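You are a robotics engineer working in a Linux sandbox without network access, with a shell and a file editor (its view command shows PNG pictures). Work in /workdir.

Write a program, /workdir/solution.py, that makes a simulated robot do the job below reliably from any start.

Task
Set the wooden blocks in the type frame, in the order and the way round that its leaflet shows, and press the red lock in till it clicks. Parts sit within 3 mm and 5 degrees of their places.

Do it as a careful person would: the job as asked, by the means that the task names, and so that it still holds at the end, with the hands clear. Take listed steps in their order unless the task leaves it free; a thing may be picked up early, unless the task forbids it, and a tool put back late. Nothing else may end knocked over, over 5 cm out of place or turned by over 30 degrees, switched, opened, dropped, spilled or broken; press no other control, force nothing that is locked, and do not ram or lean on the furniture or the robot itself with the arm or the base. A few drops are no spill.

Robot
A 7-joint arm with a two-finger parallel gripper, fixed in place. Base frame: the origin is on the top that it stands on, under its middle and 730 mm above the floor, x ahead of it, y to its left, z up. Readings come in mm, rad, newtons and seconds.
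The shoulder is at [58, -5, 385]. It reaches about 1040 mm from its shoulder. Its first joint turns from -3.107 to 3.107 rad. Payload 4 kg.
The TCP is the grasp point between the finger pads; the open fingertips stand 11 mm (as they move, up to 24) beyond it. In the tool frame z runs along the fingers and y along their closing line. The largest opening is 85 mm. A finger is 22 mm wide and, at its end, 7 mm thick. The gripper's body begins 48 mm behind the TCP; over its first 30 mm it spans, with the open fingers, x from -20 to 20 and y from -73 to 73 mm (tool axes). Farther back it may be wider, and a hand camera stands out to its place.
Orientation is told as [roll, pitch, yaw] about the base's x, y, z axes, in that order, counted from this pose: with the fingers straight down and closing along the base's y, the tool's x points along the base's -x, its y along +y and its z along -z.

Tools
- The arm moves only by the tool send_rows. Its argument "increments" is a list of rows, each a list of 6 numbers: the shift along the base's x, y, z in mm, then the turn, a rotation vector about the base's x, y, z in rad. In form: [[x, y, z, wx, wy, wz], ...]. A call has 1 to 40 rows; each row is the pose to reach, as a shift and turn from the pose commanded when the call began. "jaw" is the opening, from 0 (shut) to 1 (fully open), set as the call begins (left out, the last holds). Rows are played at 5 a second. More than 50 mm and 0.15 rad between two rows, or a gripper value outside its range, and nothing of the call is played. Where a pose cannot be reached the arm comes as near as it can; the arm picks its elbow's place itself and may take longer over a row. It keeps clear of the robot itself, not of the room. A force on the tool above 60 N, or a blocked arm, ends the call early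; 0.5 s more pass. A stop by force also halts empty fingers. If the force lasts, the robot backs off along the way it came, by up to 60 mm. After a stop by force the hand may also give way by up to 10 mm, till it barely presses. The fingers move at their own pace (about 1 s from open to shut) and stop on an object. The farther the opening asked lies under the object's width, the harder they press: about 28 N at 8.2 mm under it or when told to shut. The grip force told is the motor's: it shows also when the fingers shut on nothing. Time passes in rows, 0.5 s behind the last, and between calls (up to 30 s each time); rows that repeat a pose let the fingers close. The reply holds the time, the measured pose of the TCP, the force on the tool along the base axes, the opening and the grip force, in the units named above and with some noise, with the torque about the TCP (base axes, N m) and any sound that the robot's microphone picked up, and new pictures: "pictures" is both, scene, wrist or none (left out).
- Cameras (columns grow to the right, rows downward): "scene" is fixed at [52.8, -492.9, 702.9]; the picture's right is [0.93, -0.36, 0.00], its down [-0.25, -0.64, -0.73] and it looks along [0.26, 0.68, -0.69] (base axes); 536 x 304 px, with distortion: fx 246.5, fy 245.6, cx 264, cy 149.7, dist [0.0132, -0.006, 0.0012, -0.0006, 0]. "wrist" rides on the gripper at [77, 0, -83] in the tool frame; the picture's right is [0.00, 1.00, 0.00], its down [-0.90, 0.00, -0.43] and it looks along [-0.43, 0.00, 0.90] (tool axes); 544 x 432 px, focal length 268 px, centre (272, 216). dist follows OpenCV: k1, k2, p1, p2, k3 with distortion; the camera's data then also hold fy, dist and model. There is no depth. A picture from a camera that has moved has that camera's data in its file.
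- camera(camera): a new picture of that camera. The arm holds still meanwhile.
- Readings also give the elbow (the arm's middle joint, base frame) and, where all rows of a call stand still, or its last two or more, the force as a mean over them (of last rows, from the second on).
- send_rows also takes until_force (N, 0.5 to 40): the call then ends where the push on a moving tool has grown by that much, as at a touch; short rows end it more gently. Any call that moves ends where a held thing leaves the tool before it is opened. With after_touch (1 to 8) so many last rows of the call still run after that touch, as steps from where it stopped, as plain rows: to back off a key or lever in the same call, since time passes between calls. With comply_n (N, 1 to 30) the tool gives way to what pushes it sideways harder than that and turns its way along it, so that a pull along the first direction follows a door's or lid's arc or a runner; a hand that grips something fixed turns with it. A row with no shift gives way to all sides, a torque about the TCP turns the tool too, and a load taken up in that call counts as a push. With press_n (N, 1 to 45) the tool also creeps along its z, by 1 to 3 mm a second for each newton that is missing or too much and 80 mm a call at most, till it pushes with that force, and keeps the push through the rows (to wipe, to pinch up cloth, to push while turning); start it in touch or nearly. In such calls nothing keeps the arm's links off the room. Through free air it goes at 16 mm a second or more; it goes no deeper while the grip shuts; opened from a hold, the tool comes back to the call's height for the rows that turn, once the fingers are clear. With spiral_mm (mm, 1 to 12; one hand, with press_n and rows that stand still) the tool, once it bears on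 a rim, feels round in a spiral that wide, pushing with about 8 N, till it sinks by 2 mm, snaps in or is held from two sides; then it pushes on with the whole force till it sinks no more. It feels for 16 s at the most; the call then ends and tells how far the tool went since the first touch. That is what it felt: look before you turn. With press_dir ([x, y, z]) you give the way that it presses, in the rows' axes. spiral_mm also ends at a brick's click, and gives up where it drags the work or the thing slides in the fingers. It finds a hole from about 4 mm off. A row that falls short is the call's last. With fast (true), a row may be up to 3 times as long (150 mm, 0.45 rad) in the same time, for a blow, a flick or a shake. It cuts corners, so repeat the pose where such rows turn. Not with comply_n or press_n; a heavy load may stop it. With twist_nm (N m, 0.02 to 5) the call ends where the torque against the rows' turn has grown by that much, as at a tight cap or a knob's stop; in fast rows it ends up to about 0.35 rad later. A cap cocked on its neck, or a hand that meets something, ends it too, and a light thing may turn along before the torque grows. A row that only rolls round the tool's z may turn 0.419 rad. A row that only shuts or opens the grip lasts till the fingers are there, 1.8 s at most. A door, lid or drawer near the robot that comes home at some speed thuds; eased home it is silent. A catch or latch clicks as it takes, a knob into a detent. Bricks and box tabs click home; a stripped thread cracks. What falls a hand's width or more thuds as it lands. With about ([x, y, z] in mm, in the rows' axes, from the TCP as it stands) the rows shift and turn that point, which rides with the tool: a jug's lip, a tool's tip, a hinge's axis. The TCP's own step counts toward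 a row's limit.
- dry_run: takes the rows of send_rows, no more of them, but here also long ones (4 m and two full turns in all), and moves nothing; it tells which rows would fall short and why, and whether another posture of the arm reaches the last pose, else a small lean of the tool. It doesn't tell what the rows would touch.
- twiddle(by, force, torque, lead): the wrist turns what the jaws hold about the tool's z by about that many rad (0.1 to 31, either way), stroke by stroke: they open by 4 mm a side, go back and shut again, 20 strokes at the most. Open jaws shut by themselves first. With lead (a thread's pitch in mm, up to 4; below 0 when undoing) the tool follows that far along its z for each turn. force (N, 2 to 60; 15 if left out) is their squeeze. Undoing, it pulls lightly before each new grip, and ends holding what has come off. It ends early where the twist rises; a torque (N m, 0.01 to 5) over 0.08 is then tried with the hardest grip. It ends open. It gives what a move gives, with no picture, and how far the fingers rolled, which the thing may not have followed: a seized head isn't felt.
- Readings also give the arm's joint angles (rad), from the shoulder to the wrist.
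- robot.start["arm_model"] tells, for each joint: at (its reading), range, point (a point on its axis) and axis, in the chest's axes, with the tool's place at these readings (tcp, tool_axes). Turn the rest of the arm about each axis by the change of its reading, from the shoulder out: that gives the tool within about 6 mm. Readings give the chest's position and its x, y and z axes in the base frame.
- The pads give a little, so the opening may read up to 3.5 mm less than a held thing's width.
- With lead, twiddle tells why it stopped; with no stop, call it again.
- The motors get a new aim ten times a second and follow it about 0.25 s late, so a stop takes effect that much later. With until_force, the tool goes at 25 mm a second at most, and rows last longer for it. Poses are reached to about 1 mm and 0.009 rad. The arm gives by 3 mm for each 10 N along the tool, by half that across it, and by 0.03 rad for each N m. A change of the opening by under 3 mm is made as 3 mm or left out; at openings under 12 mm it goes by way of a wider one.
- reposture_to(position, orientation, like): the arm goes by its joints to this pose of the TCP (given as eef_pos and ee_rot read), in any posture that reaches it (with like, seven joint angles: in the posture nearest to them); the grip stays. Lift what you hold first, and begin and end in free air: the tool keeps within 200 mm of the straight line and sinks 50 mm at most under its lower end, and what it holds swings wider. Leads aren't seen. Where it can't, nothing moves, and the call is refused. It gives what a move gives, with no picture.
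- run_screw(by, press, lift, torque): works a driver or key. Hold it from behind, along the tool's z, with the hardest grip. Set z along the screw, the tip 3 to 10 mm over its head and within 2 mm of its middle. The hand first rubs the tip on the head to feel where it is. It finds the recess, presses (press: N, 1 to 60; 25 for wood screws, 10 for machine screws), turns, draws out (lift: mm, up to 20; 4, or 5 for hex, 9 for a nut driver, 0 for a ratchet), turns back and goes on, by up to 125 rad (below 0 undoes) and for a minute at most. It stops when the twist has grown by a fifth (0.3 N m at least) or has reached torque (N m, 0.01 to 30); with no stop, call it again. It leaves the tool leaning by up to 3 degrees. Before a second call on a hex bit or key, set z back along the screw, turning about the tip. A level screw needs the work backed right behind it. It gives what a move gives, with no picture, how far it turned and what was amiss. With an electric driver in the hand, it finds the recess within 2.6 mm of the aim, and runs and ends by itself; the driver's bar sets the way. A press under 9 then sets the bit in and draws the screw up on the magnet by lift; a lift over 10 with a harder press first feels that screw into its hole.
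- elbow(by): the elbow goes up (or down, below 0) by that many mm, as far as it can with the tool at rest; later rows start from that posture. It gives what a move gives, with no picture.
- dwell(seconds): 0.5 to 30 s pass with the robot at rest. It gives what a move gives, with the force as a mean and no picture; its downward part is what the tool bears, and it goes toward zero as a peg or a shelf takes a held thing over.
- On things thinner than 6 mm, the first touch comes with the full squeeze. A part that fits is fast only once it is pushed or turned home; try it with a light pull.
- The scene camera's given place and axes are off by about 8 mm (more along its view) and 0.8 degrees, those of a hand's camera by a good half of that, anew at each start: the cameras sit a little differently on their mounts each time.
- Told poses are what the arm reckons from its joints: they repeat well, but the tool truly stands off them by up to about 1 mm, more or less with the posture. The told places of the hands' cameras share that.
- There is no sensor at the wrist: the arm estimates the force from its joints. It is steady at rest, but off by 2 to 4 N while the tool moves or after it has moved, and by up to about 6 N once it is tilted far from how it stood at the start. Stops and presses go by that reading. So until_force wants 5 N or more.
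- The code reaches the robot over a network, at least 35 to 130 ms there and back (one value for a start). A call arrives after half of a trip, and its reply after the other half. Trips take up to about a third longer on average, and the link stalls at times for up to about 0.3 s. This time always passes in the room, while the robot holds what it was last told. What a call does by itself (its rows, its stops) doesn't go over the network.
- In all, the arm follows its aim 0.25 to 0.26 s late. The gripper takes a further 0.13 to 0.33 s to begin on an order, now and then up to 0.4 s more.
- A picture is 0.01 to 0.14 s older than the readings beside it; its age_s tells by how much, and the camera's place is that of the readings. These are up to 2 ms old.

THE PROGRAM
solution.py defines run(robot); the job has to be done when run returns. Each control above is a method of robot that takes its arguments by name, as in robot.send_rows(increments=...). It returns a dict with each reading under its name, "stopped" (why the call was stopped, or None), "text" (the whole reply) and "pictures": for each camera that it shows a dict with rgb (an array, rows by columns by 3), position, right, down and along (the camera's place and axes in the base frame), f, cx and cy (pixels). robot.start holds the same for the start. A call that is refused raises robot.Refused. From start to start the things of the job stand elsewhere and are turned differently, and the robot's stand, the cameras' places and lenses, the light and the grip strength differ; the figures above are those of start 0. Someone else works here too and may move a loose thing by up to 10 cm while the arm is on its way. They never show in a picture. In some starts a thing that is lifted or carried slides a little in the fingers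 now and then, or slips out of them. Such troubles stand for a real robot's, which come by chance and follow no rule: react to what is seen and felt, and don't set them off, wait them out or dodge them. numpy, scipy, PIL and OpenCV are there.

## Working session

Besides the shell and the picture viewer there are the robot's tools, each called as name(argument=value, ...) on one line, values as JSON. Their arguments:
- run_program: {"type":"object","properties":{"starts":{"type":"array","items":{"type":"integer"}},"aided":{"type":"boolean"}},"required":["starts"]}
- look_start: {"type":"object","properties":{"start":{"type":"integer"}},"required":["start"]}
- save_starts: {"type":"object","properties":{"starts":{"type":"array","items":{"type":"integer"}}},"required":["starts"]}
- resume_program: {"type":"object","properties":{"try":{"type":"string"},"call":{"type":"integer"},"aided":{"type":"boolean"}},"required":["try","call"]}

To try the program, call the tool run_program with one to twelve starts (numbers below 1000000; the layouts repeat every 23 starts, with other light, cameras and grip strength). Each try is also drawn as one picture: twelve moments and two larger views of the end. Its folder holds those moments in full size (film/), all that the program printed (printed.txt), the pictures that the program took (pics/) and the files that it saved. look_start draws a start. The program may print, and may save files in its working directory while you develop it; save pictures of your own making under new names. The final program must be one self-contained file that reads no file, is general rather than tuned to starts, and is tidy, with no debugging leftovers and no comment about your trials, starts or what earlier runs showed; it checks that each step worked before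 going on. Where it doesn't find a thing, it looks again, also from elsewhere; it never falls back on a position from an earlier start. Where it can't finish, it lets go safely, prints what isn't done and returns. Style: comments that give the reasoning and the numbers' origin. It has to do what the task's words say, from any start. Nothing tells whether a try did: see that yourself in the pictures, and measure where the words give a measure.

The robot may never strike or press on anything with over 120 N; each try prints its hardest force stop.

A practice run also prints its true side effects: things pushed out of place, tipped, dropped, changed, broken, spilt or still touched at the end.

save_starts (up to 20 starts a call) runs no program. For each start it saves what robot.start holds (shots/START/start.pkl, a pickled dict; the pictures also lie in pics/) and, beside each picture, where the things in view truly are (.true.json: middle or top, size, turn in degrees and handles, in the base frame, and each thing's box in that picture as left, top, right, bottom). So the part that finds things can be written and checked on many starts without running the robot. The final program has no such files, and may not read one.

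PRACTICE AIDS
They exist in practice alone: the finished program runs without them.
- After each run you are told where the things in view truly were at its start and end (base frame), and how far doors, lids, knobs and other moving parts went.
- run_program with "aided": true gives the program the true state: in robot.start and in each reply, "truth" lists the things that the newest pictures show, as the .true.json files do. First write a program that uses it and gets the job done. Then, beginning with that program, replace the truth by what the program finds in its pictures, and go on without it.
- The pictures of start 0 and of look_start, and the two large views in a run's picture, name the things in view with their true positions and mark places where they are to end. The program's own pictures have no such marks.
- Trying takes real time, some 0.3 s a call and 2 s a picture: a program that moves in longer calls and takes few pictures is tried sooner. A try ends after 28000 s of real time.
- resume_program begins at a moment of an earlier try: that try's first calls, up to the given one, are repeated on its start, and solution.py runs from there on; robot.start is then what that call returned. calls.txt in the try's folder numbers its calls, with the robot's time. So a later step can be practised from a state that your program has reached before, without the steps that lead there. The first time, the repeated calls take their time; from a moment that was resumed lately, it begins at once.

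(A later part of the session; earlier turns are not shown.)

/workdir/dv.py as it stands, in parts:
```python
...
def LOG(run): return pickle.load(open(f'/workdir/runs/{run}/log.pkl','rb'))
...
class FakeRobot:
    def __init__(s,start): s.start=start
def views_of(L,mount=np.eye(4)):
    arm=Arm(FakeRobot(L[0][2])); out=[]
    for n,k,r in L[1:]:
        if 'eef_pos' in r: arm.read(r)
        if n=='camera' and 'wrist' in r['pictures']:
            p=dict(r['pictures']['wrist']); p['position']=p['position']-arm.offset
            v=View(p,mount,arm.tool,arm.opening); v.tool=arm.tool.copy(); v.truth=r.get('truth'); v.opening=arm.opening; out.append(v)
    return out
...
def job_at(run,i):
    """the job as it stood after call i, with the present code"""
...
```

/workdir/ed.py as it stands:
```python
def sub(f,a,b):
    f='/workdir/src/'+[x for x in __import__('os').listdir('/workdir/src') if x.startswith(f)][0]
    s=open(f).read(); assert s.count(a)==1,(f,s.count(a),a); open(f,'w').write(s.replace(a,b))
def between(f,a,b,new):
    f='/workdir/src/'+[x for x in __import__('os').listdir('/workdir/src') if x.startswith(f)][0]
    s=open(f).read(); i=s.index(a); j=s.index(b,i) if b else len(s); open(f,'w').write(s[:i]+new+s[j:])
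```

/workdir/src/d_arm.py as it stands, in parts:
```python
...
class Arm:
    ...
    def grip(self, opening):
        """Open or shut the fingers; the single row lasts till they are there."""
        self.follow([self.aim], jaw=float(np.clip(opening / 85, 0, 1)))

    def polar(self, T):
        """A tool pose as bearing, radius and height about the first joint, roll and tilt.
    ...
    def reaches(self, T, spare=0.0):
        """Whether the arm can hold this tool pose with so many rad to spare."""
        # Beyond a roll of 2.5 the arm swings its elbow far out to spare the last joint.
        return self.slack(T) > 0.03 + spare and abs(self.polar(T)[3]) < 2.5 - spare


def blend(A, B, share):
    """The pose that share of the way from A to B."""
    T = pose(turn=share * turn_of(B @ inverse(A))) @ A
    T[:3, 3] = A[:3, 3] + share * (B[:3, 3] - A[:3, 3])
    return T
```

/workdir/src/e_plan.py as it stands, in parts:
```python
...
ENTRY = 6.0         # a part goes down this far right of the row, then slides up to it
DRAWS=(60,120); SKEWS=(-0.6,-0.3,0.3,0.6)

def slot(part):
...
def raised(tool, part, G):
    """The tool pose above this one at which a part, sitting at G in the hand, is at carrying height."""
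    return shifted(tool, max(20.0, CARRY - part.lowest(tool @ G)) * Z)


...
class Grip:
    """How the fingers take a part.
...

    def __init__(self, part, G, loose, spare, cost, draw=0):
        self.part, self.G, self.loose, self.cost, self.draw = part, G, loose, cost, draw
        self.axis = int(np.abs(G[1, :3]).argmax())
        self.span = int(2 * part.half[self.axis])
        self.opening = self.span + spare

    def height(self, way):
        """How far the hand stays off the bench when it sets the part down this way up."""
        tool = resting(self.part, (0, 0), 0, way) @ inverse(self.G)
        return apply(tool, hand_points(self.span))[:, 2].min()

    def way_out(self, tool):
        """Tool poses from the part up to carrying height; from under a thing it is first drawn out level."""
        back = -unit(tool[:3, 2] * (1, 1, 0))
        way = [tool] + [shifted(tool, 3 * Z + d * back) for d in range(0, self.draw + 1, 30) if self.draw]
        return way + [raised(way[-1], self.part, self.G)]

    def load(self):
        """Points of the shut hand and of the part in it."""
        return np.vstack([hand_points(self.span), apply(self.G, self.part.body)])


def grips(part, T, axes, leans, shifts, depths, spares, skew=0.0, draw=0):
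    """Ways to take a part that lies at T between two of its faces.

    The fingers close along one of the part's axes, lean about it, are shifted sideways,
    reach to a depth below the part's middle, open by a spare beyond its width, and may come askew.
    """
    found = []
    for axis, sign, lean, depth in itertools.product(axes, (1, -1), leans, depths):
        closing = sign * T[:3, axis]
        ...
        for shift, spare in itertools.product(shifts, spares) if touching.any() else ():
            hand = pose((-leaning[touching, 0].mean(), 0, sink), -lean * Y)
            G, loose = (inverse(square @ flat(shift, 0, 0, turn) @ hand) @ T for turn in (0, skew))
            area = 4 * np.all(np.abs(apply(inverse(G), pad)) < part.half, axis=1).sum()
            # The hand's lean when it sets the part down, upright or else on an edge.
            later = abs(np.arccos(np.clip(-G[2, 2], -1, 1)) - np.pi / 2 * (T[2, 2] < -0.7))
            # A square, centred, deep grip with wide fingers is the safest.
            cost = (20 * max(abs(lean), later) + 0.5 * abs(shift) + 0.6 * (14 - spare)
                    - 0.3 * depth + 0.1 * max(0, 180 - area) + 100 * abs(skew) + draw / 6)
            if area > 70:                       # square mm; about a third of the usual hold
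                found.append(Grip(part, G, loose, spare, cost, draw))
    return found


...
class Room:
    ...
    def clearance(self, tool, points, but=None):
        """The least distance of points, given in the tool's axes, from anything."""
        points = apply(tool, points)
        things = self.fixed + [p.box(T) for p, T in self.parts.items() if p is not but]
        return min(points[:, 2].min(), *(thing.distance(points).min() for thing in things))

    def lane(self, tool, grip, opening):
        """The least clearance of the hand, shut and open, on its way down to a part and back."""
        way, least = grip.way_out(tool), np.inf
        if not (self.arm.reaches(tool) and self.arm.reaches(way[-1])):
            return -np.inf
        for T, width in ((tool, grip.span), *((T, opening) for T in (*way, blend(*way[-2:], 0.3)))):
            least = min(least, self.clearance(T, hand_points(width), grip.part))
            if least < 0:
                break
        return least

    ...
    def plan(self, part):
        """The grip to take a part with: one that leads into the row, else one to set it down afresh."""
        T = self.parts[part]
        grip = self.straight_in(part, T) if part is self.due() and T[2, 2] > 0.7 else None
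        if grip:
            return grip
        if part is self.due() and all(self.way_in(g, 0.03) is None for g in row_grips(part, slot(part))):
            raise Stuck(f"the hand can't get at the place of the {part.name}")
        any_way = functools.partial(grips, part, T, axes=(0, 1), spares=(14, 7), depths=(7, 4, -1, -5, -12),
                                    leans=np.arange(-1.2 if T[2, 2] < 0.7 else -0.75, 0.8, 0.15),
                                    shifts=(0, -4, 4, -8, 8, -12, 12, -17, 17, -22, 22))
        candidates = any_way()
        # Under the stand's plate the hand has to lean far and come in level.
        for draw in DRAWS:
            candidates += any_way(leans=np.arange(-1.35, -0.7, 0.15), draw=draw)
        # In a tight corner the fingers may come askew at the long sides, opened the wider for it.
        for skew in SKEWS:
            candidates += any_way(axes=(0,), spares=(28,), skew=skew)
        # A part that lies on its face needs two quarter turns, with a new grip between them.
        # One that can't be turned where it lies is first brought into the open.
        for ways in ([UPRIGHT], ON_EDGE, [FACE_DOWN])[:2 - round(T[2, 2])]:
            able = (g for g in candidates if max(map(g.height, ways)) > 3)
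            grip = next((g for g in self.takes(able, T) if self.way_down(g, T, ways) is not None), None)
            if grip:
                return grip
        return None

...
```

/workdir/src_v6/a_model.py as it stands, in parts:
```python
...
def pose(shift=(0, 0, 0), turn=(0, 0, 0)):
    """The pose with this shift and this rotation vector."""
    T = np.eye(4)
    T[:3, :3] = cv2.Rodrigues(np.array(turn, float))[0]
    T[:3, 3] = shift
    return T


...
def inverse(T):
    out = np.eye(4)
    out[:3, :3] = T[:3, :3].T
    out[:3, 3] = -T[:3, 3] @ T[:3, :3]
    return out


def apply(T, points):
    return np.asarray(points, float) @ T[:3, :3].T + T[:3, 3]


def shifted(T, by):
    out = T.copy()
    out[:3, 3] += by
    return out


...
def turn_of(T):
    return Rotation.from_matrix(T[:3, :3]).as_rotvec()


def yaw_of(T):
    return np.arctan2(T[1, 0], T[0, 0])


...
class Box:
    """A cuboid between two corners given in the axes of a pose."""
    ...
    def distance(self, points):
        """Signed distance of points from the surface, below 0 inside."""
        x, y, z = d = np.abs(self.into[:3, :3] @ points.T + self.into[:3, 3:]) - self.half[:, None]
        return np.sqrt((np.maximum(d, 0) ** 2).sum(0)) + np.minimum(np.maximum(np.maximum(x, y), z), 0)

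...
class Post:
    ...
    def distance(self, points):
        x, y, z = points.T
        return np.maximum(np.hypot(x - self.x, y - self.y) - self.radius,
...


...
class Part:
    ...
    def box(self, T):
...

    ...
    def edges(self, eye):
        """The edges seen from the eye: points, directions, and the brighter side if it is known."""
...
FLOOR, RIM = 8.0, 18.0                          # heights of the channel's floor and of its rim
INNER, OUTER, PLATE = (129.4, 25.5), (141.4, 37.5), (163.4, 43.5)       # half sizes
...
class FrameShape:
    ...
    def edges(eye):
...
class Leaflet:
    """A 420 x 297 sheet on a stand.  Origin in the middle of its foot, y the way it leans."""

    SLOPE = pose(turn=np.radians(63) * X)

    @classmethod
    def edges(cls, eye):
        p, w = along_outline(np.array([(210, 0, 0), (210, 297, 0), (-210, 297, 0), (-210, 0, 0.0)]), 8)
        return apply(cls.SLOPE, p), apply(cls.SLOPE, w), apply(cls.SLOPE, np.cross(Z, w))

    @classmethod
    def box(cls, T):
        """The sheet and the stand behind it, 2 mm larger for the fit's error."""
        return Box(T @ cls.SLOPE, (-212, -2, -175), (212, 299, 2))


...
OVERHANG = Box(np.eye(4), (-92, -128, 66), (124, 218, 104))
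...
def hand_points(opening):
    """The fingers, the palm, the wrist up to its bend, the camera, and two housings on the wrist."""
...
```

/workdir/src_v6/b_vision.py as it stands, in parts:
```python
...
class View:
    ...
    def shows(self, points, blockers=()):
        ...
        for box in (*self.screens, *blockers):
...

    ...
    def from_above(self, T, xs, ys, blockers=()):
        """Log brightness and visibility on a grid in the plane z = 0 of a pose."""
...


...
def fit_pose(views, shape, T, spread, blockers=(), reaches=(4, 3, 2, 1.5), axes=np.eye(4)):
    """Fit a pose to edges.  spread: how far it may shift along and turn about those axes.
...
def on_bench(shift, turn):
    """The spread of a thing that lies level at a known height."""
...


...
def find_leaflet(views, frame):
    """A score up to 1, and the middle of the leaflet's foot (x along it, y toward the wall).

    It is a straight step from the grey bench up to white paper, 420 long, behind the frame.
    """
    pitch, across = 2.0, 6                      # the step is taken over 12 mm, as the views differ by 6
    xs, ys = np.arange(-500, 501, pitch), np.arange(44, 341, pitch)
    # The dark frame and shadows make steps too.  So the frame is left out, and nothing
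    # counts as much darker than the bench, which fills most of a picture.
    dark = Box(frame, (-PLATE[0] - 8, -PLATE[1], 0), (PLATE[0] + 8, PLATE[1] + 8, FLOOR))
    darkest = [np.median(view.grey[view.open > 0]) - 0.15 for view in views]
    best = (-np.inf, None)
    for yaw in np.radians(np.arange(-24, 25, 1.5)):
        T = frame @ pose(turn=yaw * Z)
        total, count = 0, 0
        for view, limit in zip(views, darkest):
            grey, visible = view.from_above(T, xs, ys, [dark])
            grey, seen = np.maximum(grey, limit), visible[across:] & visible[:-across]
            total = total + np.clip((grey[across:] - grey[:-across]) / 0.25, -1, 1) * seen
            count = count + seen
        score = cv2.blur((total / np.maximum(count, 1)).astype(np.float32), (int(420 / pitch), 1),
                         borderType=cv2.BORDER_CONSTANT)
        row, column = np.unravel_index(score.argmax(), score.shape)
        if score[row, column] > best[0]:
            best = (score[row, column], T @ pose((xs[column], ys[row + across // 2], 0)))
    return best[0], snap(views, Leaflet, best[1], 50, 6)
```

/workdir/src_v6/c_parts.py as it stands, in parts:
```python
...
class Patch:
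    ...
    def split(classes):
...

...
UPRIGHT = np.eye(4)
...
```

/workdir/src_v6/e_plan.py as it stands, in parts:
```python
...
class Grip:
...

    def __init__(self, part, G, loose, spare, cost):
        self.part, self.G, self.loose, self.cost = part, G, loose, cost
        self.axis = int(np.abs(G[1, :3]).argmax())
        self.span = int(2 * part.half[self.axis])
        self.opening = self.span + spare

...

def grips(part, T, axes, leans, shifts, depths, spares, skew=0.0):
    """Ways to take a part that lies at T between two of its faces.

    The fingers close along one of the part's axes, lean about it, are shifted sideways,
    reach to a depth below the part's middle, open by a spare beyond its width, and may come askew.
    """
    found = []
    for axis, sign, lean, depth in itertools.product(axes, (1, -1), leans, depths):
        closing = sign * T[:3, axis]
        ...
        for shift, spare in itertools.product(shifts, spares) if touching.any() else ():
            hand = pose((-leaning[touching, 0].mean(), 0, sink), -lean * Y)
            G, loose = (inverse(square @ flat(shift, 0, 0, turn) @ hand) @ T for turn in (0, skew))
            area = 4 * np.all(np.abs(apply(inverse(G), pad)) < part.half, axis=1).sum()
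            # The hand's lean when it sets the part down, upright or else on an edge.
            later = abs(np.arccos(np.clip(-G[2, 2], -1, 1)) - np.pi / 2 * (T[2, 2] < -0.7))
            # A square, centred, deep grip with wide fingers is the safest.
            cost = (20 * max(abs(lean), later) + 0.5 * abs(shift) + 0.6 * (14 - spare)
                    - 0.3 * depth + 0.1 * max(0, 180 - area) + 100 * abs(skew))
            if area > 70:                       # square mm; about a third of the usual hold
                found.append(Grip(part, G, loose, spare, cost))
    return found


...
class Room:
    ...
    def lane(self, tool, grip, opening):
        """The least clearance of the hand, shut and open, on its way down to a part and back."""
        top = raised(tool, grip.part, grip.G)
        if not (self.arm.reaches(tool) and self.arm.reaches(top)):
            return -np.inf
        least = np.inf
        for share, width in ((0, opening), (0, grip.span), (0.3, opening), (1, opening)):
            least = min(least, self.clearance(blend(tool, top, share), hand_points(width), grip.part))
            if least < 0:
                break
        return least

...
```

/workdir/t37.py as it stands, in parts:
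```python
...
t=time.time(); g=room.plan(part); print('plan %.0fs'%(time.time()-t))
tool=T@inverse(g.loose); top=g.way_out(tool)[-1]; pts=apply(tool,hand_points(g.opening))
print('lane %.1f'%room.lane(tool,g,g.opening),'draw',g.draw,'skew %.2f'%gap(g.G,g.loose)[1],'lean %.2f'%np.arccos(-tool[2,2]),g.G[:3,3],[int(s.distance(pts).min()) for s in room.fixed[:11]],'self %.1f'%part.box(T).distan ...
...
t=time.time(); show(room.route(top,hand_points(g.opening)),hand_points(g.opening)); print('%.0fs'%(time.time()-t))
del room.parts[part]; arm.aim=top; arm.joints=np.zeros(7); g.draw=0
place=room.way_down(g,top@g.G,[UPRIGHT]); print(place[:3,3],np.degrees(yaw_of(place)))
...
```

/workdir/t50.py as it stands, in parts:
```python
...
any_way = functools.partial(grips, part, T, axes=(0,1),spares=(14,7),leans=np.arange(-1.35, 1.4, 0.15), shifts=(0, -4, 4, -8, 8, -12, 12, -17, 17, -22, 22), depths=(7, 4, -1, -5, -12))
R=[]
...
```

```bash
cd /workdir && export OMP_NUM_THREADS=1 && cat >> t50.py <<'EOF'
for g in any_way(draw=150):
    if g.height(UPRIGHT)<=3: continue
    tool=T@inverse(g.loose); P=apply(tool,hand_points(g.opening))
    if arm.reaches(tool) and room.fixed[0].distance(P).min()>4:
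        print(g.G[:3,3].round(),arm.polar(tool),round(P[:,2].min(),1),[int(s.distance(P).min()) for s in room.fixed],[(p.name,int(p.box(U).distance(P).min())) for p,U in room.parts.items() if p.box(U).distance(P).min()<30]) if min(s.distance(P).min() for s in room.fixed[:5])>2 and room.fixed[10].distance(P).min()>0 else 0
EOF
timeout 500 python3 t50.py 034_start65 148 | cut -c1-250 | head -20
```

```text
[-13.   0.  19.] [  2.37 241.98  29.5   -1.65  -1.2    0.09] 7.0 [4, 14, 123, 25, 21, 71, 116, 332, 71, 53, 15, 232, 595, 695, 14, 655, -37] [('I', 6)]
[-13.   0.  19.] [  2.37 241.98  29.5   -1.65  -1.2    0.09] 7.0 [4, 14, 123, 26, 21, 71, 118, 331, 71, 54, 15, 232, 594, 693, 14, 654, -37] [('I', 3)]
[-11.   0.  23.] [  2.38 242.33  29.5   -1.67  -1.19   0.11] 7.0 [6, 14, 124, 25, 22, 74, 119, 336, 74, 56, 16, 232, 599, 699, 14, 659, -37] [('I', 7)]
[-11.   0.  23.] [  2.38 242.33  29.5   -1.67  -1.19   0.11] 7.0 [6, 14, 124, 26, 21, 74, 120, 335, 74, 57, 16, 232, 598, 697, 14, 657, -37] [('I', 3)]
[-2.  0. 23.] [  2.39 242.47  23.68  -1.67  -1.04   0.11] 5.2 [5, 13, 123, 29, 24, 74, 118, 337, 74, 54, 18, 233, 600, 700, 37, 660, -36] [('I', 7)]
[-2.  0. 23.] [  2.39 242.47  23.68  -1.67  -1.04   0.11] 4.4 [5, 13, 123, 29, 24, 74, 120, 335, 74, 55, 18, 233, 599, 699, 37, 659, -36] [('I', 3)]
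[ 0. -0. 27.] [  2.41 243.02  23.68  -1.69  -1.04   0.13] 5.2 [8, 14, 124, 29, 24, 78, 121, 342, 78, 58, 17, 232, 605, 705, 33, 665, -37] [('I', 6)]
[ 0. -0. 27.] [  2.41 243.02  23.68  -1.69  -1.04   0.13] 4.4 [8, 14, 124, 30, 24, 79, 123, 340, 79, 59, 17, 232, 604, 704, 33, 664, -37] [('I', 3)]
[-4.  0. 25.] [  2.39 242.54  26.68  -1.67  -1.04   0.11] 7.4 [4, 13, 123, 27, 21, 75, 121, 336, 75, 56, 19, 233, 600, 699, 38, 659, -36] [('I', 3)]
```

```bash
cd /workdir && export OMP_NUM_THREADS=1 && ls shots | tr '\n' ' '; ls runs/023_start13 runs/022_start70 2>/dev/null | head -30; ls runs | tr '\n' ' '
```

```text
0 1 10 11 19 2 3 4 42 5 6 65 7 8 9 runs/022_start70:
calls.txt
film
film.png
pics
printed.txt
solution.py

runs/023_start13:
calls.txt
film
film.png
pics
printed.txt
solution.py
002_start1 003_start1 004_start1 005_start1 006_start1 007_start0 007_start1 007_start10 007_start11 007_start2 007_start3 007_start4 007_start5 007_start6 007_start7 007_start8 007_start9 008_start0 009_start0 010_start9 011_start9 012_start0 012_start1 012_start10 012_start3 012_start5 012_start7 013_start0 013_start1 013_start10 013_start11 013_start2 013_start3 013_start4 013_start6 013_start8 014_start26 014_start28 014_start32 014_start34 015_start28 016_start26 016_start28 016_start30 016_start32 017_start28 017_start30 017_start32 018_start23 018_start24 018_start25 019_start46 019_start47 019_start48 019_start49 019_start50 019_start51 019_start52 019_start53 019_start54 019_start55 019_start56 019_start57 020_start25 020_start72 020_start76 021_start69 021_start74 022_start70 022_start73 022_start79 023_start12 023_start13 023_start14 023_start15 023_start16 023_start17 023_start18 023_start19 023_start20 023_start21 023_start22 024_start12 024_start19 025_start19 026_start12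 027_start12 027_start35 027_start46 027_start48 027_start51 027_start52 027_start54 027_start58 028_start19 030_start19 031_start19 032_start19 033_start19 033_start42 033_start65 034_start65 034_start88 034_start92 034_start93 034_start94 034_start95 034_start96 034_start97 
```

```bash
cd /workdir && export OMP_NUM_THREADS=1 && cat > /tmp/e1.py <<'EOF'
import sys; sys.path.insert(0,'/workdir')
from ed import *
sub('e','''    def __init__(self, part, G, loose, spare, cost, draw=0):
        self.part, self.G, self.loose, self.cost, self.draw = part, G, loose, cost, draw
''','''    def __init__(self, part, G, loose, spare, cost):
        self.part, self.G, self.loose, self.cost = part, G, loose, cost
''')
between('e','    def way_out(','    def load(self):','')
sub('e',', skew=0.0, draw=0):',', skew=0.0):')
sub('e','+ 100 * abs(skew) + draw / 6)','+ 100 * abs(skew))')
sub('e','Grip(part, G, loose, spare, cost, draw))','Grip(part, G, loose, spare, cost))')
between('e','        way, least = grip.way_out','            if least < 0','''        top = raised(tool, grip.part, grip.G)
        if not (self.arm.reaches(tool) and self.arm.reaches(top)):
            return -np.inf
        least = np.inf
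        for share, width in ((0, opening), (0, grip.span), (0.3, opening), (1, opening)):
            least = min(least, self.clearance(blend(tool, top, share), hand_points(width), grip.part))
''')
between('e','        # Under the stand\'s plate the hand has','        # In a tight corner the fingers','')
sub('e','DRAWS=(60,120); SKEWS=(-0.6,-0.3,0.3,0.6)\n','')
sub('e','for skew in SKEWS:','for skew in (-0.6, -0.3, 0.3, 0.6):')
EOF
python3 /tmp/e1.py; sed -i 's/g.way_out(tool)\[-1\]/raised(tool,part,g.G)/; s/,.draw.,g.draw//; s/; g.draw=0//' t37.py
cat > t51.py <<'EOF'
from dv import *
# leaflet: free fit over all views of a run
for run in sys.argv[1:]:
    L=LOG(run); j=job_at(run,len(L)-1); vs=views_of(L,j.arm.mount)
    T0=j.room.leaflet
    vs=[v for v in vs if v.shows(apply(T0,Leaflet.edges(None)[0])).mean()>0.1][:25]
    for v in vs: v.screens=[OVERHANG]
    T,s=fit_pose(vs,Leaflet,T0,(5,5,5,0.03,0.01,0.02),reaches=(6,4,3,2,1.5),axes=T0)
    T1,s1=fit_pose(vs,Leaflet,T0,on_bench(5,0.02),reaches=(6,4,3,2,1.5),axes=T0)
    d=inverse(T0)@T; d1=inverse(T0)@T1
    print(run,len(vs),T0[:2,3],'free %.2f'%s,d[:3,3],np.degrees(turn_of(d)),T[:3,3],'bench %.2f'%s1,d1[:2,3],flush=True)
EOF
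timeout 550 python3 t51.py 033_start19 033_start42 034_start65 034_start88 034_start94 034_start95 034_start96 034_start97; grep -h -A12 leaflet shots/19/pics/*scene*true.json | tr -d ' \n' | cut -c1-400
```

```text
033_start19 16 [-90.09 346.09] free 0.76 [ 0.34 -3.46  2.57] [-1.05 -0.75  0.2 ] [-87.17 344.19   2.57] bench 0.74 [-0.23 -1.93]
033_start42 18 [-91.5 343.8] free 0.82 [ 1.58 -5.23  4.38] [-2.89 -0.33  0.09] [-86.4  341.83   4.38] bench 0.55 [ 1.62 -3.09]
034_start65 25 [-86.57 342.88] free 0.83 [-0.08 -0.95  6.09] [-0.8   0.18  0.01] [-85.87 342.23   6.09] bench 0.46 [0.13 0.22]
034_start88 23 [-89.82 345.42] free 0.60 [ 0.99 -4.16  3.61] [-1.05 -0.89 -0.21] [-85.93 343.62   3.61] bench 0.45 [ 0.01 -2.83]
034_start94 10 [423.37 -23.03] free 0.96 [ 1.71 -2.8   6.  ] [-2.18 -0.19 -0.4 ] [424.9  -25.94   6.  ] bench 0.64 [0.63 3.7 ]
034_start95 5 [443.98 110.21] free 0.99 [-0.64 -1.55  4.94] [-1.77  0.29  0.23] [444.49 111.81   4.94] bench 0.84 [0.19 2.4 ]
034_start96 11 [320.28 250.18] free 0.98 [-0.45 -2.58  5.56] [-2.22 -0.03 -0.18] [321.89 248.11   5.56] bench 0.56 [-1.68  2.43]
034_start97 8 [264.98 395.53] free 0.98 [-2.77 -2.66  6.18] [-2.83  0.03 -0.75] [264.6  391.71   6.19] bench 0.60 [-4.59  3.94]
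{"time_s":0.0,"things":[{"name":"dropblock","centre":[366.0,445.0,12.0],"size":[27.0,50.0,23.0],"yaw":-26.0,"tilt":0,"foot_top_z":[0.0,23.0],"box":[190,190,212,213]},{"name":"lettertblock","centre":[41.0,343.0,12.0],"size":[31.0,50.0,23.0],"yaw":22.0,"tilt":0,"foot_top_z":[0.0,23.0],"box":[310,148,331,169]},{"name":"letternblock","centre":[276.0,130.0,12.0],"size":[40.0,50.0,23.0],"yaw":140.0,"til
```

```bash
cd /workdir && export OMP_NUM_THREADS=1 && cat > /tmp/e1.py <<'EOF'
import sys; sys.path.insert(0,'/workdir')
from ed import *
sub('a','''    SLOPE = pose(turn=np.radians(63) * X)
''','''    SLOPE = pose(6 * Z, np.radians(61) * X)     # its lower edge stands 6 above the bench
''')
sub('a','''2 mm larger for the fit's error."""
        return Box(T @ cls.SLOPE, (-212, -2, -175), (212, 299, 2))''','''a little larger for the fit's error."""
        return Box(T @ cls.SLOPE, (-212, -8, -175), (212, 299, 1))''')
sub('b','''    pitch, across = 2.0, 6                      # the step is taken over 12 mm, as the views differ by 6
''','''    pitch, across = 2.0, 5                      # a step over 10 mm allows for the views' errors
''')
sub('b','view.from_above(T, xs, ys, [dark])','view.from_above(shifted(T, Leaflet.SLOPE[:3, 3]), xs, ys, [dark])')
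sub('b','dark = Box(frame, (-PLATE[0] - 8, -PLATE[1], 0), (PLATE[0] + 8, PLATE[1] + 8, FLOOR))','dark = Box(frame, (-PLATE[0] - 8, -PLATE[1], 0), (PLATE[0] + 8, PLATE[1] + 5, RIM))')
EOF
python3 /tmp/e1.py; cat > t44.py <<'EOF'
from dv import *
import os
for run in sorted(os.listdir('runs')):
    if not os.path.exists(f'runs/{run}/states.pkl') or not any(run.startswith(a) for a in sys.argv[1:]): continue
    L=LOG(run); SS=pickle.load(open(f'runs/{run}/states.pkl','rb'))
    ks=[k for k in sorted(SS) if SS[k]['leaflet'] is not None]
    if not ks: continue
    S=SS[ks[0]]; allv=views_of(L[:ks[0]+1],S['mount']); frame=S['frame']
    if not allv: continue
    vs=allv[-6:] if '034_start65' in run else allv[-3:]
    s,T=find_leaflet(vs,frame); U,sup=fit_pose(vs,Leaflet,T,on_bench(3,0.01))
    print(run,int(run.split('start')[1])%23,'%.2f'%s,T[:2,3].round(1),'%.1f'%np.degrees(yaw_of(T)),'| fit %.2f'%sup,(inverse(T)@U)[:2,3],'%.1f'%np.degrees(yaw_of(U)),flush=True)
EOF
timeout 560 python3 t44.py 019 020 021 03
```

```text
019_start46 0 1.00 [309.1 283.6] 55.8 | fit 0.80 [ 1.2  -0.32] 55.3
019_start47 1 0.94 [229.5 339.8] 41.0 | fit 0.70 [ 0.8 -0.5] 41.1
019_start48 2 1.00 [424.1 -27.1] -4.1 | fit 0.63 [0.47 0.08] -4.3
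019_start49 3 1.00 [450.  112.5] -175.0 | fit 0.44 [3.17 1.32] -175.4
019_start50 4 0.99 [320.9 248.7] 47.8 | fit 0.87 [ 0.7  -0.01] 47.5
019_start51 5 0.81 [248.5 378.2] 39.8 | fit 0.70 [0.91 1.06] 40.0
019_start52 6 0.91 [ 30.7 630.3] 83.9 | fit 0.92 [-0.41 -0.7 ] 83.7
019_start53 7 0.96 [382.4 172.1] 45.7 | fit 0.42 [ 1.99 -0.2 ] 45.3
019_start54 8 1.00 [470.3 130.1] 179.6 | fit 0.50 [5.74 0.1 ] 179.5
019_start55 9 1.00 [458.7 127.6] 174.1 | fit 0.60 [-0.73  0.36] 174.6
019_start56 10 0.97 [307.1 267.3] 53.6 | fit 0.60 [0.75 0.33] 53.4
019_start57 11 1.00 [336.2 313.3] 38.7 | fit 0.70 [0.57 0.35] 38.2
020_start25 2 1.00 [433.8 -27.4] -4.2 | fit 0.52 [0.7  0.63] -4.1
020_start72 3 1.00 [455.5 112.5] -175.0 | fit 0.58 [-0.07 -0.24] -175.1
020_start76 7 0.98 [385.6 171.2] 45.7 | fit 0.53 [-0.68  1.88] 45.6
021_start69 0 0.99 [307.7 282.4] 56.4 | fit 0.79 [0.95 0.99] 55.9
021_start74 5 0.84 [242.3 369.6] 40.5 | fit 0.82 [-0.7   0.26] 40.2
032_start19 19 0.80 [-87.7 344.5] 52.3 | fit 0.33 [-0.34  1.75] 52.3
033_start19 19 0.78 [-86.3 345.1] 51.6 | fit 0.61 [-1.26  3.94] 51.8
033_start42 19 0.90 [-86.7 342. ] 52.5 | fit 0.61 [-0.68  3.81] 52.1
033_start65 19 0.65 [-86.5 343.7] 51.8 | fit 0.79 [-0.2   2.59] 51.7
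034_start65 19 0.99 [-85.8 342.6] 52.3 | fit 0.54 [-0.03  1.26] 52.6
034_start88 19 0.92 [-85.2 342.8] 52.4 | fit 0.74 [-0.86  4.87] 52.0
034_start92 0 1.00 [309.4 283.4] 55.9 | fit 0.76 [1.19 0.54] 55.6
034_start93 1 1.00 [220.6 333.3] 41.5 | fit 0.78 [1.86 0.21] 41.7
034_start94 2 0.98 [436.2 -26.4] -4.0 | fit 0.61 [0.16 0.23] -4.2
034_start95 3 1.00 [458.8 113.3] -175.1 | fit 0.56 [4.6  0.13] -174.8
034_start96 4 1.00 [322.  247.5] 47.6 | fit 0.83 [0.31 0.8 ] 47.2
034_start97 5 1.00 [260.8 386.6] 40.7 | fit 0.71 [-1.72  1.89] 39.7
```

```bash
cd /workdir && export OMP_NUM_THREADS=1 && cat > t52.py <<'EOF'
from dv import *
def shape(sel):
    class S:
        @staticmethod
        def edges(eye):
            p,w,b=Leaflet.edges(eye); q=apply(inverse(Leaflet.SLOPE),p); m=sel(q); return p[m],w[m],b[m]
    return S
for run in sys.argv[1:]:
    L=LOG(run); j=job_at(run,len(L)-1); vs=views_of(L,j.arm.mount)[:12]
    for v in vs: v.screens=[OVERHANG]
    T0=find_leaflet(vs[:3],j.room.frame)[1]; A=T0@Leaflet.SLOPE; out=[]
    for name,sel,ax in (('foot',lambda q:q[:,1]<1,1),('top',lambda q:q[:,1]>296,1),('L',lambda q:q[:,0]<-209.9,0),('R',lambda q:q[:,0]>209.9,0)):
        sp=np.array([.01,.01,.01,1e-4,1e-4,1e-4]); sp[ax]=15
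        best=max((fit_pose(vs,shape(sel),shifted(T0,A[:3,ax]*d),sp,axes=A) for d in range(-16,17,4)),key=lambda f:f[1])
        out.append('%s %.1f (%.2f)'%(name,(best[0][:3,3]-T0[:3,3])@A[:3,ax],best[1]))
    print(run,*out,flush=True)
EOF
timeout 550 python3 t52.py 034_start65 034_start92 034_start93 034_start94 034_start95 034_start96 034_start97 019_start54 019_start55 019_start53; python3 -c "
import json,glob
for f in glob.glob('/workdir/shots/*/pics/*scene*true.json')[:6]:
    print([t for t in json.load(open(f))['things'] if 'leaflet' in t['name']])"
```

```text
034_start65 foot -3.2 (0.47) top 2.3 (0.52) L -16.0 (0.00) R -0.3 (0.62)
034_start92 foot -0.2 (0.66) top -16.0 (0.00) L 1.4 (0.65) R -16.0 (0.00)
034_start93 foot -1.0 (0.74) top -16.0 (0.00) L -16.0 (0.00) R -16.0 (0.00)
034_start94 foot 0.5 (0.59) top -16.0 (0.00) L -11.4 (0.76) R -11.5 (1.00)
034_start95 foot 0.3 (0.55) top -16.0 (0.00) L 6.3 (1.00) R -4.7 (1.00)
034_start96 foot 0.2 (0.60) top -16.0 (0.00) L 1.0 (0.60) R 1.7 (0.91)
034_start97 foot 0.2 (0.63) top -16.0 (0.00) L -16.0 (0.00) R -16.9 (0.73)
019_start54 foot 8.7 (0.55) top -16.0 (0.00) L -16.0 (0.00) R -4.1 (0.69)
019_start55 foot 1.0 (0.46) top -16.0 (0.00) L -16.0 (0.00) R -10.9 (0.60)
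019_start53 foot 5.7 (0.60) top -16.0 (0.00) L -9.1 (0.85) R -17.7 (0.72)
[]
[{'name': 'type leaflet', 'centre': [466.0, 35.0, 133.0], 'size': [420.0, 193.0, 265.0], 'yaw': 180.0, 'tilt': 0, 'foot_top_z': [0.0, 265.0], 'box': [66, 89, 221, 193]}]
[]
[{'name': 'type leaflet', 'centre': [204.0, 465.0, 133.0], 'size': [420.0, 193.0, 265.0], 'yaw': 40.0, 'tilt': 0, 'foot_top_z': [0.0, 265.0], 'box': [139, 66, 250, 175]}]
[{'name': 'type leaflet', 'centre': [450.0, 31.0, 133.0], 'size': [420.0, 193.0, 265.0], 'yaw': 174.0, 'tilt': 0, 'foot_top_z': [0.0, 265.0], 'box': [128, 30, 249, 131]}]
[]
```

```bash
cd /workdir; ls; wc -l src/*.py; cat final.sh dev.sh; cat src/a_model.py
```

```text
__pycache__
build.sh
cal.py
cal2.py
cal3.py
dev.py
dev.sh
dv.py
ed.py
exp19.py
final.sh
lib0.py
lint.py
pics
rep.py
rp.py
runs
shim.py
shots
sol_final1.py
solution.py
src
src_v1
src_v2
src_v3
src_v4
src_v5
src_v6
start0
t1.py
t10.py
t11.py
t12.py
t13.py
t14.py
t15.py
t16.py
t17.py
t18.py
t19.py
t2.py
t20.py
t21.py
t22.py
t23.py
t24.py
t25.py
t26.py
t27.py
t28.py
t29.py
t3.py
t30.py
t31.py
t32.py
t33.py
t34.py
t35.py
t36.py
t37.py
t38.py
t39.py
t4.py
t40.py
t41.py
t42.py
t43.py
t44.py
t45.py
t46.py
t47.py
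t48.py
t49.py
t5.py
t50.py
t51.py
t52.py
t6.py
t7.py
t8.py
t9.py
tmp
  310 src/a_model.py
  256 src/b_vision.py
  286 src/c_parts.py
  195 src/d_arm.py
  339 src/e_plan.py
  527 src/f_job.py
 1913 total
cd /workdir; cat src/*.py | grep -v '^ *note(' > solution.py; python3 -m py_compile solution.py
cd /workdir; sh build.sh; sed -i "s/for _ in range(80):/for _ in range(${1:-24}):/" solution.py
"""Set the wood type in its frame as the leaflet shows, and press the red lock home.

The leaflet reads "set mirror-wise, from the left": drop, T, N, I, R, P, leaf, all
upright when the frame's brass pin is on the right, and last the lock, onto the pin.

The program finds the frame, calibrates the hand camera on it, and then takes part
after part: look, grip by the two ends, measure how it sits in the fingers, lower it
into the channel by feel, slide it up to its neighbour, look again.  A part that can't
go straight in (out of the wrist's range, hemmed in, tumbled) is first set down afresh;
one that is moved or lost is sought again.  The row is looked over before it is locked.

Lengths are mm, angles rad, forces N.  A pose is a 4 x 4 matrix in the base frame.
"""
import copy
import functools
import itertools

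import cv2
import numpy as np
from scipy.spatial.transform import Rotation

# ---------------------------------------------------------------- poses

X, Y, Z = np.eye(3)


def pose(shift=(0, 0, 0), turn=(0, 0, 0)):
    """The pose with this shift and this rotation vector."""
    T = np.eye(4)
    T[:3, :3] = cv2.Rodrigues(np.array(turn, float))[0]
    T[:3, 3] = shift
    return T


def flat(x, y, z, yaw):
    return pose((x, y, z), (0, 0, yaw))


def inverse(T):
    out = np.eye(4)
    out[:3, :3] = T[:3, :3].T
    out[:3, 3] = -T[:3, 3] @ T[:3, :3]
    return out


def apply(T, points):
    return np.asarray(points, float) @ T[:3, :3].T + T[:3, 3]


def shifted(T, by):
    out = T.copy()
    out[:3, 3] += by
    return out


def turned(T, by):
    """The pose turned about its own origin by a rotation vector in base axes."""
    out = pose(turn=by) @ T
    out[:3, 3] = T[:3, 3]
    return out


def turn_of(T):
    return Rotation.from_matrix(T[:3, :3]).as_rotvec()


def yaw_of(T):
    return np.arctan2(T[1, 0], T[0, 0])


def tilt_of(T):
    return np.arccos(np.clip(T[2, 2], -1, 1))


def wrap(angle):
    return (angle + np.pi) % (2 * np.pi) - np.pi


def gap(A, B):
    """Distance and angle between two poses."""
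    return np.linalg.norm(A[:3, 3] - B[:3, 3]), np.linalg.norm(turn_of(inverse(A) @ B))


def unit(v):
    return v / (np.linalg.norm(v, axis=-1, keepdims=True) + 1e-12)


CUBE = np.array(list(itertools.product((-1, 1), repeat=3)), float)


def loft(spacing, a, b):
    """Points filling the solid between two rectangles, each (x from, to, y from, to, z)."""
    a, b, points = np.array(a, float), np.array(b, float), []

    def between(low, high):
        return np.linspace(low, high, int(np.ceil(abs(high - low) / spacing)) + 1)

    for z in between(a[4], b[4]):
        x0, x1, y0, y1, _ = a + (b - a) * (z - a[4]) / (b[4] - a[4])
        points += itertools.product(between(x0, x1), between(y0, y1), [z])
    return np.array(points)


class Box:
    """A cuboid between two corners given in the axes of a pose."""

    def __init__(self, T, low, high):
        self.into = inverse(T @ pose(np.add(low, high) / 2))
        self.half = np.subtract(high, low) / 2

    def distance(self, points):
        """Signed distance of points from the surface, below 0 inside."""
        x, y, z = d = np.abs(self.into[:3, :3] @ points.T + self.into[:3, 3:]) - self.half[:, None]
        return np.sqrt((np.maximum(d, 0) ** 2).sum(0)) + np.minimum(np.maximum(np.maximum(x, y), z), 0)

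    def hides(self, eye, points):
        """Which points lie behind the box, seen from the eye (slab test)."""
        start = apply(self.into, eye)
        way = apply(self.into, points) - start + 1e-9
        a, b = (-self.half - start) / way, (self.half - start) / way
        enter, leave = np.minimum(a, b).max(-1), np.maximum(a, b).min(-1)
        return (enter < leave) & (enter < 0.99) & (leave > 0)


class Post:
    """An upright cylinder."""

    def __init__(self, x, y, radius, bottom, top):
        self.x, self.y, self.radius, self.bottom, self.top = x, y, radius, bottom, top

    def distance(self, points):
        x, y, z = points.T
        return np.maximum(np.hypot(x - self.x, y - self.y) - self.radius,
                          np.maximum(self.bottom - z, z - self.top))


# ---------------------------------------------------------------- the things of the job
# Sizes are those of the things themselves: outlines measured in calibrated hand-camera
# pictures, heights by touch.  A part's origin is its middle; x runs along the row
# toward the pin, y toward the top of the letter, z out of the printing face.

LENGTH, BODY, RELIEF = 50.0, 21.0, 2.3
NEUTRAL, WOOD, RUDDY, UNKNOWN = range(4)        # colour classes; ruddy is pink or red


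def arc(x, y, radius, start, end, n=7):
    a = np.radians(np.linspace(start, end, n))
    return list(zip(x + radius * np.cos(a), y + radius * np.sin(a)))


def along_outline(outline, spacing):
    """Points on a closed polygon's sides, clear of its corners, and the sides' directions."""
    points, ways = [], []
    for a, b in zip(outline, np.roll(outline, -1, axis=0)):
        n = max(1, int(np.linalg.norm(b - a) / spacing))
        points += [a + (b - a) * (i + 1) / (n + 1) for i in range(n)]
        ways += [unit(b - a)] * n
    return np.array(points), np.array(ways)


class Part:
    """A block or the lock.  The glyph is its outline (anticlockwise), then any hole (clockwise)."""

    def __init__(self, name, width, glyph=(), ink=UNKNOWN, colour=WOOD, either_way=False, bevel=0.1):
        self.name, self.width, self.ink, self.colour = name, width, ink, colour
        self.either_way = either_way            # the same after half a turn
        self.bevel = bevel                      # its rounded edges show this far inside its size
        self.half = np.array([width, LENGTH, BODY]) / 2
        self.corners = CUBE * self.half
        w, l, h = self.half
        self.body = loft(12, (-w, w, -l, l, -h), (-w, w, -l, l, h))
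        self.glyph = [np.c_[g, np.full(len(g), BODY / 2)] for g in glyph]

    def box(self, T):
        return Box(T, -self.half, self.half + (RELIEF if self.glyph else 0) * Z)

    def lowest(self, T):
        """The height of its lowest point at a pose."""
        return apply(T, np.vstack([self.corners, *(g + RELIEF * Z for g in self.glyph)]))[:, 2].min()

    def edges(self, eye):
        """The edges seen from the eye: points, directions, and the brighter side if it is known."""
        points, ways, brighter = [], [], []
        steps = np.linspace(-0.8, 0.8, 11)[:, None]
        for axis, s, t in itertools.product(range(3), (-1, 1), (-1, 1)):
            way, a, b = np.roll(np.eye(3), -axis, axis=0) * [[1], [s], [t]]
            middle = (a + b) * (self.half - self.bevel)
            low, high = sorted(unit(eye - middle) @ n for n in (a, b))
            # A face seen at a grazing angle has two edges too close to tell apart.
            if high > 0.15 and not 0 < low < 0.15:
                points.append(middle + steps * way * self.half)
                ways.append(np.tile(way, (len(steps), 1)))
                brighter.append(np.zeros((len(steps), 3)))
        if unit(eye)[2] > 0.3:
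            for outline in self.glyph:
                p, w = along_outline(outline, 3.0)
                # The relief's walls are inked: where they show, the ink ends at their foot.
                p[np.sum(np.cross(w, Z) * (eye - p), axis=1) < 0, 2] += RELIEF
                points.append(p)
                ways.append(w)
                brighter.append(np.cross(w, Z))
        return np.vstack(points), np.vstack(ways), np.vstack(brighter)


BLOCKS = [
    Part("drop", 27, [[(0, 19)] + arc(0, -8, 9.6, 159, 381, 10)], ink=RUDDY),
    Part("T", 31, [[(13, 20), (-13, 20), (-13, 12.5), (-3.75, 12.5), (-3.75, -20), (3.75, -20),
                    (3.75, 12.5), (13, 12.5)]]),
    Part("N", 40, [[(17.5, 20), (10.3, 20), (-10, -7.2), (-10, 20), (-17.5, 20), (-17.5, -20),
                    (-10.3, -20), (10, 7.2), (10, -20), (17.5, -20)]], either_way=True),
    Part("I", 19, [[(3.75, 20), (-3.75, 20), (-3.75, -20), (3.75, -20)]], either_way=True),
    Part("R", 37, [[(16, 20)] + arc(-3.5, 7.5, 12.5, 90, 264)
                   + [(-15.2, -20), (-7.2, -20), (2.8, -5), (8.5, -5), (8.5, -20), (16, -20)],
                   [(8.5, 2.5)] + arc(-3.5, 7.5, 5, 270, 90, 5) + [(8.5, 12.5)]]),
    Part("P", 34, [[(14.5, 20)] + arc(-2, 7.5, 12.5, 90, 270) + [(7, -5), (7, -20), (14.5, -20)],
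                   [(7, 2.5)] + arc(-2, 7.5, 5, 270, 90, 5) + [(7, 12.5)]]),
    Part("leaf", 44, [[(-10.5, 17.6), (-12.4, 10.5), (-11.9, 4.3), (-9.3, -2), (-4.6, -7),
                       (1, -10.5), (6.3, -11.6), (10.8, -19.3), (12.8, -17.7), (8.4, -9.5),
                       (9.4, -2.6), (8.3, 3.7), (5.4, 9.3), (0.4, 14.3), (-5.3, 17.1)]], ink=RUDDY),
]
LOCK = Part("lock", 24, colour=RUDDY, either_way=True, bevel=0.3)
PARTS = BLOCKS + [LOCK]

# The frame: origin on the bench under its middle, x toward the pin, y toward the leaflet.
FLOOR, RIM = 8.0, 18.0                          # heights of the channel's floor and of its rim
INNER, OUTER, PLATE = (129.4, 25.5), (141.4, 37.5), (163.4, 43.5)       # half sizes
PIN_X, PIN_TOP = 117.0, 21.0


class FrameShape:
    """The frame's edges, with the way the brightness steps across each."""

    @staticmethod
    def edges(eye):
        points, ways, brighter = [], [], []
        for (a, b), facing in ((INNER, -1), (OUTER, 1)):
            p, w = along_outline(np.array([(a, b, RIM), (-a, b, RIM), (-a, -b, RIM), (a, -b, RIM)]),
                                 4.0)
            normal = np.cross(w, Z) * facing
            slant = np.sum(unit(eye - p) * normal, axis=1)
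            # The rim's top is darker than the plate, and its walls are darker still.  A wall
            # under 1.5 pixels wide (of 268 to the radian) is lost in the blur.
            wide = slant * (RIM - FLOOR) / np.linalg.norm(eye - p, axis=1) > 1.5 / 268
            for chosen, drop, sign in ((slant < 0, 0, 1), (wide, 0, -1), (wide, RIM - FLOOR, 1)):
                points.append(p[chosen] - drop * Z)
                ways.append(w[chosen])
                brighter.append(normal[chosen] * sign)
        return np.vstack(points), np.vstack(ways), np.vstack(brighter)

    @staticmethod
    def boxes(T):
        (a, b), (c, d) = INNER, OUTER
        return [Box(T, (-c, b, 0), (c, d, RIM)), Box(T, (-c, -d, 0), (c, -b, RIM)),
                Box(T, (a, -d, 0), (c, d, RIM)), Box(T, (-c, -d, 0), (-a, d, RIM)),
                Box(T, (-PLATE[0], -PLATE[1], 0), (*PLATE, FLOOR))]


class Leaflet:
    """A 420 x 297 sheet on a stand.  Origin in the middle of its foot, y the way it leans."""

    SLOPE = pose(6 * Z, np.radians(61) * X)     # its lower edge stands 6 above the bench

    @classmethod
    def edges(cls, eye):
        p, w = along_outline(np.array([(210, 0, 0), (210, 297, 0), (-210, 297, 0), (-210, 0, 0.0)]), 8)
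        return apply(cls.SLOPE, p), apply(cls.SLOPE, w), apply(cls.SLOPE, np.cross(Z, w))

    @classmethod
    def box(cls, T):
        """The sheet and the stand behind it, a little larger for the fit's error."""
        return Box(T @ cls.SLOPE, (-212, -8, -175), (212, 299, 1))


# ---------------------------------------------------------------- the robot

# Its stand, measured in its pictures, with 3 mm to spare: a plate that overhangs the bench,
# the foot under it, and the arm's column and the mast with its flange on it.
OVERHANG = Box(np.eye(4), (-92, -128, 66), (124, 218, 104))
STAND = [OVERHANG, Post(0, 0, 120, -10, 80), Post(60, 0, 60, 80, 440),
         Post(-55, 170, 36, 80, 1200), Post(-55, 170, 47, 80, 113)]

FINGER = 11.0                                   # half a finger's width
CAMERA = np.array([77.0, 0.0, -83.0])


def tip_reach(opening):
    """How far the fingertips stand beyond the TCP: they swing on an arc (felt on the bench)."""
    return np.interp(opening, (0, 17, 34, 51, 68, 85), (24.0, 24.3, 23.1, 21.0, 17.0, 11.0))


def finger_pieces(opening):
    """The convex pieces of both fingers, as points in tool axes."""
    h, tip = opening / 2, tip_reach(opening)
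    knuckle = (-20, 20, 5, max(h + 31, 68), -52)
    pieces = [loft(5.5, (-FINGER, FINGER, h, h + 7.5, tip), (-FINGER, FINGER, h, h + 7.5, tip - 39)),
              loft(8, (-7.5, 7.5, h + 7, h + 12, tip - 6), (-8, 8, h + 7, h + 19, tip - 36)),
              loft(14, (-19, 19, h - 3, h + 22, tip - 38), knuckle),
              loft(20, knuckle, (-20, 20, 0, 73, -78))]
    return pieces + [p * (1, -1, 1) for p in pieces]


@functools.lru_cache(maxsize=None)
def hand_points(opening):
    """The fingers, the palm, the wrist up to its bend, the camera, and two housings on the wrist."""
    return np.vstack(finger_pieces(opening) + [
        loft(25, (-38, 38, -45, 45, -78), (-45, 45, -45, 45, -160)),
        loft(45, (-45, 45, -45, 45, -160), (-50, 50, -60, 60, -330)),
        apply(pose(CAMERA, -0.445 * Y), loft(14, (-14, 14, -14, 14, 0), (-14, 14, -14, 14, -28))),
        loft(25, (50, 72, -47, 47, -138), (50, 72, -47, 47, -163)),
        loft(22, (-56, -56, -22, 22, -82), (-56, -56, -22, 22, -120))])
```

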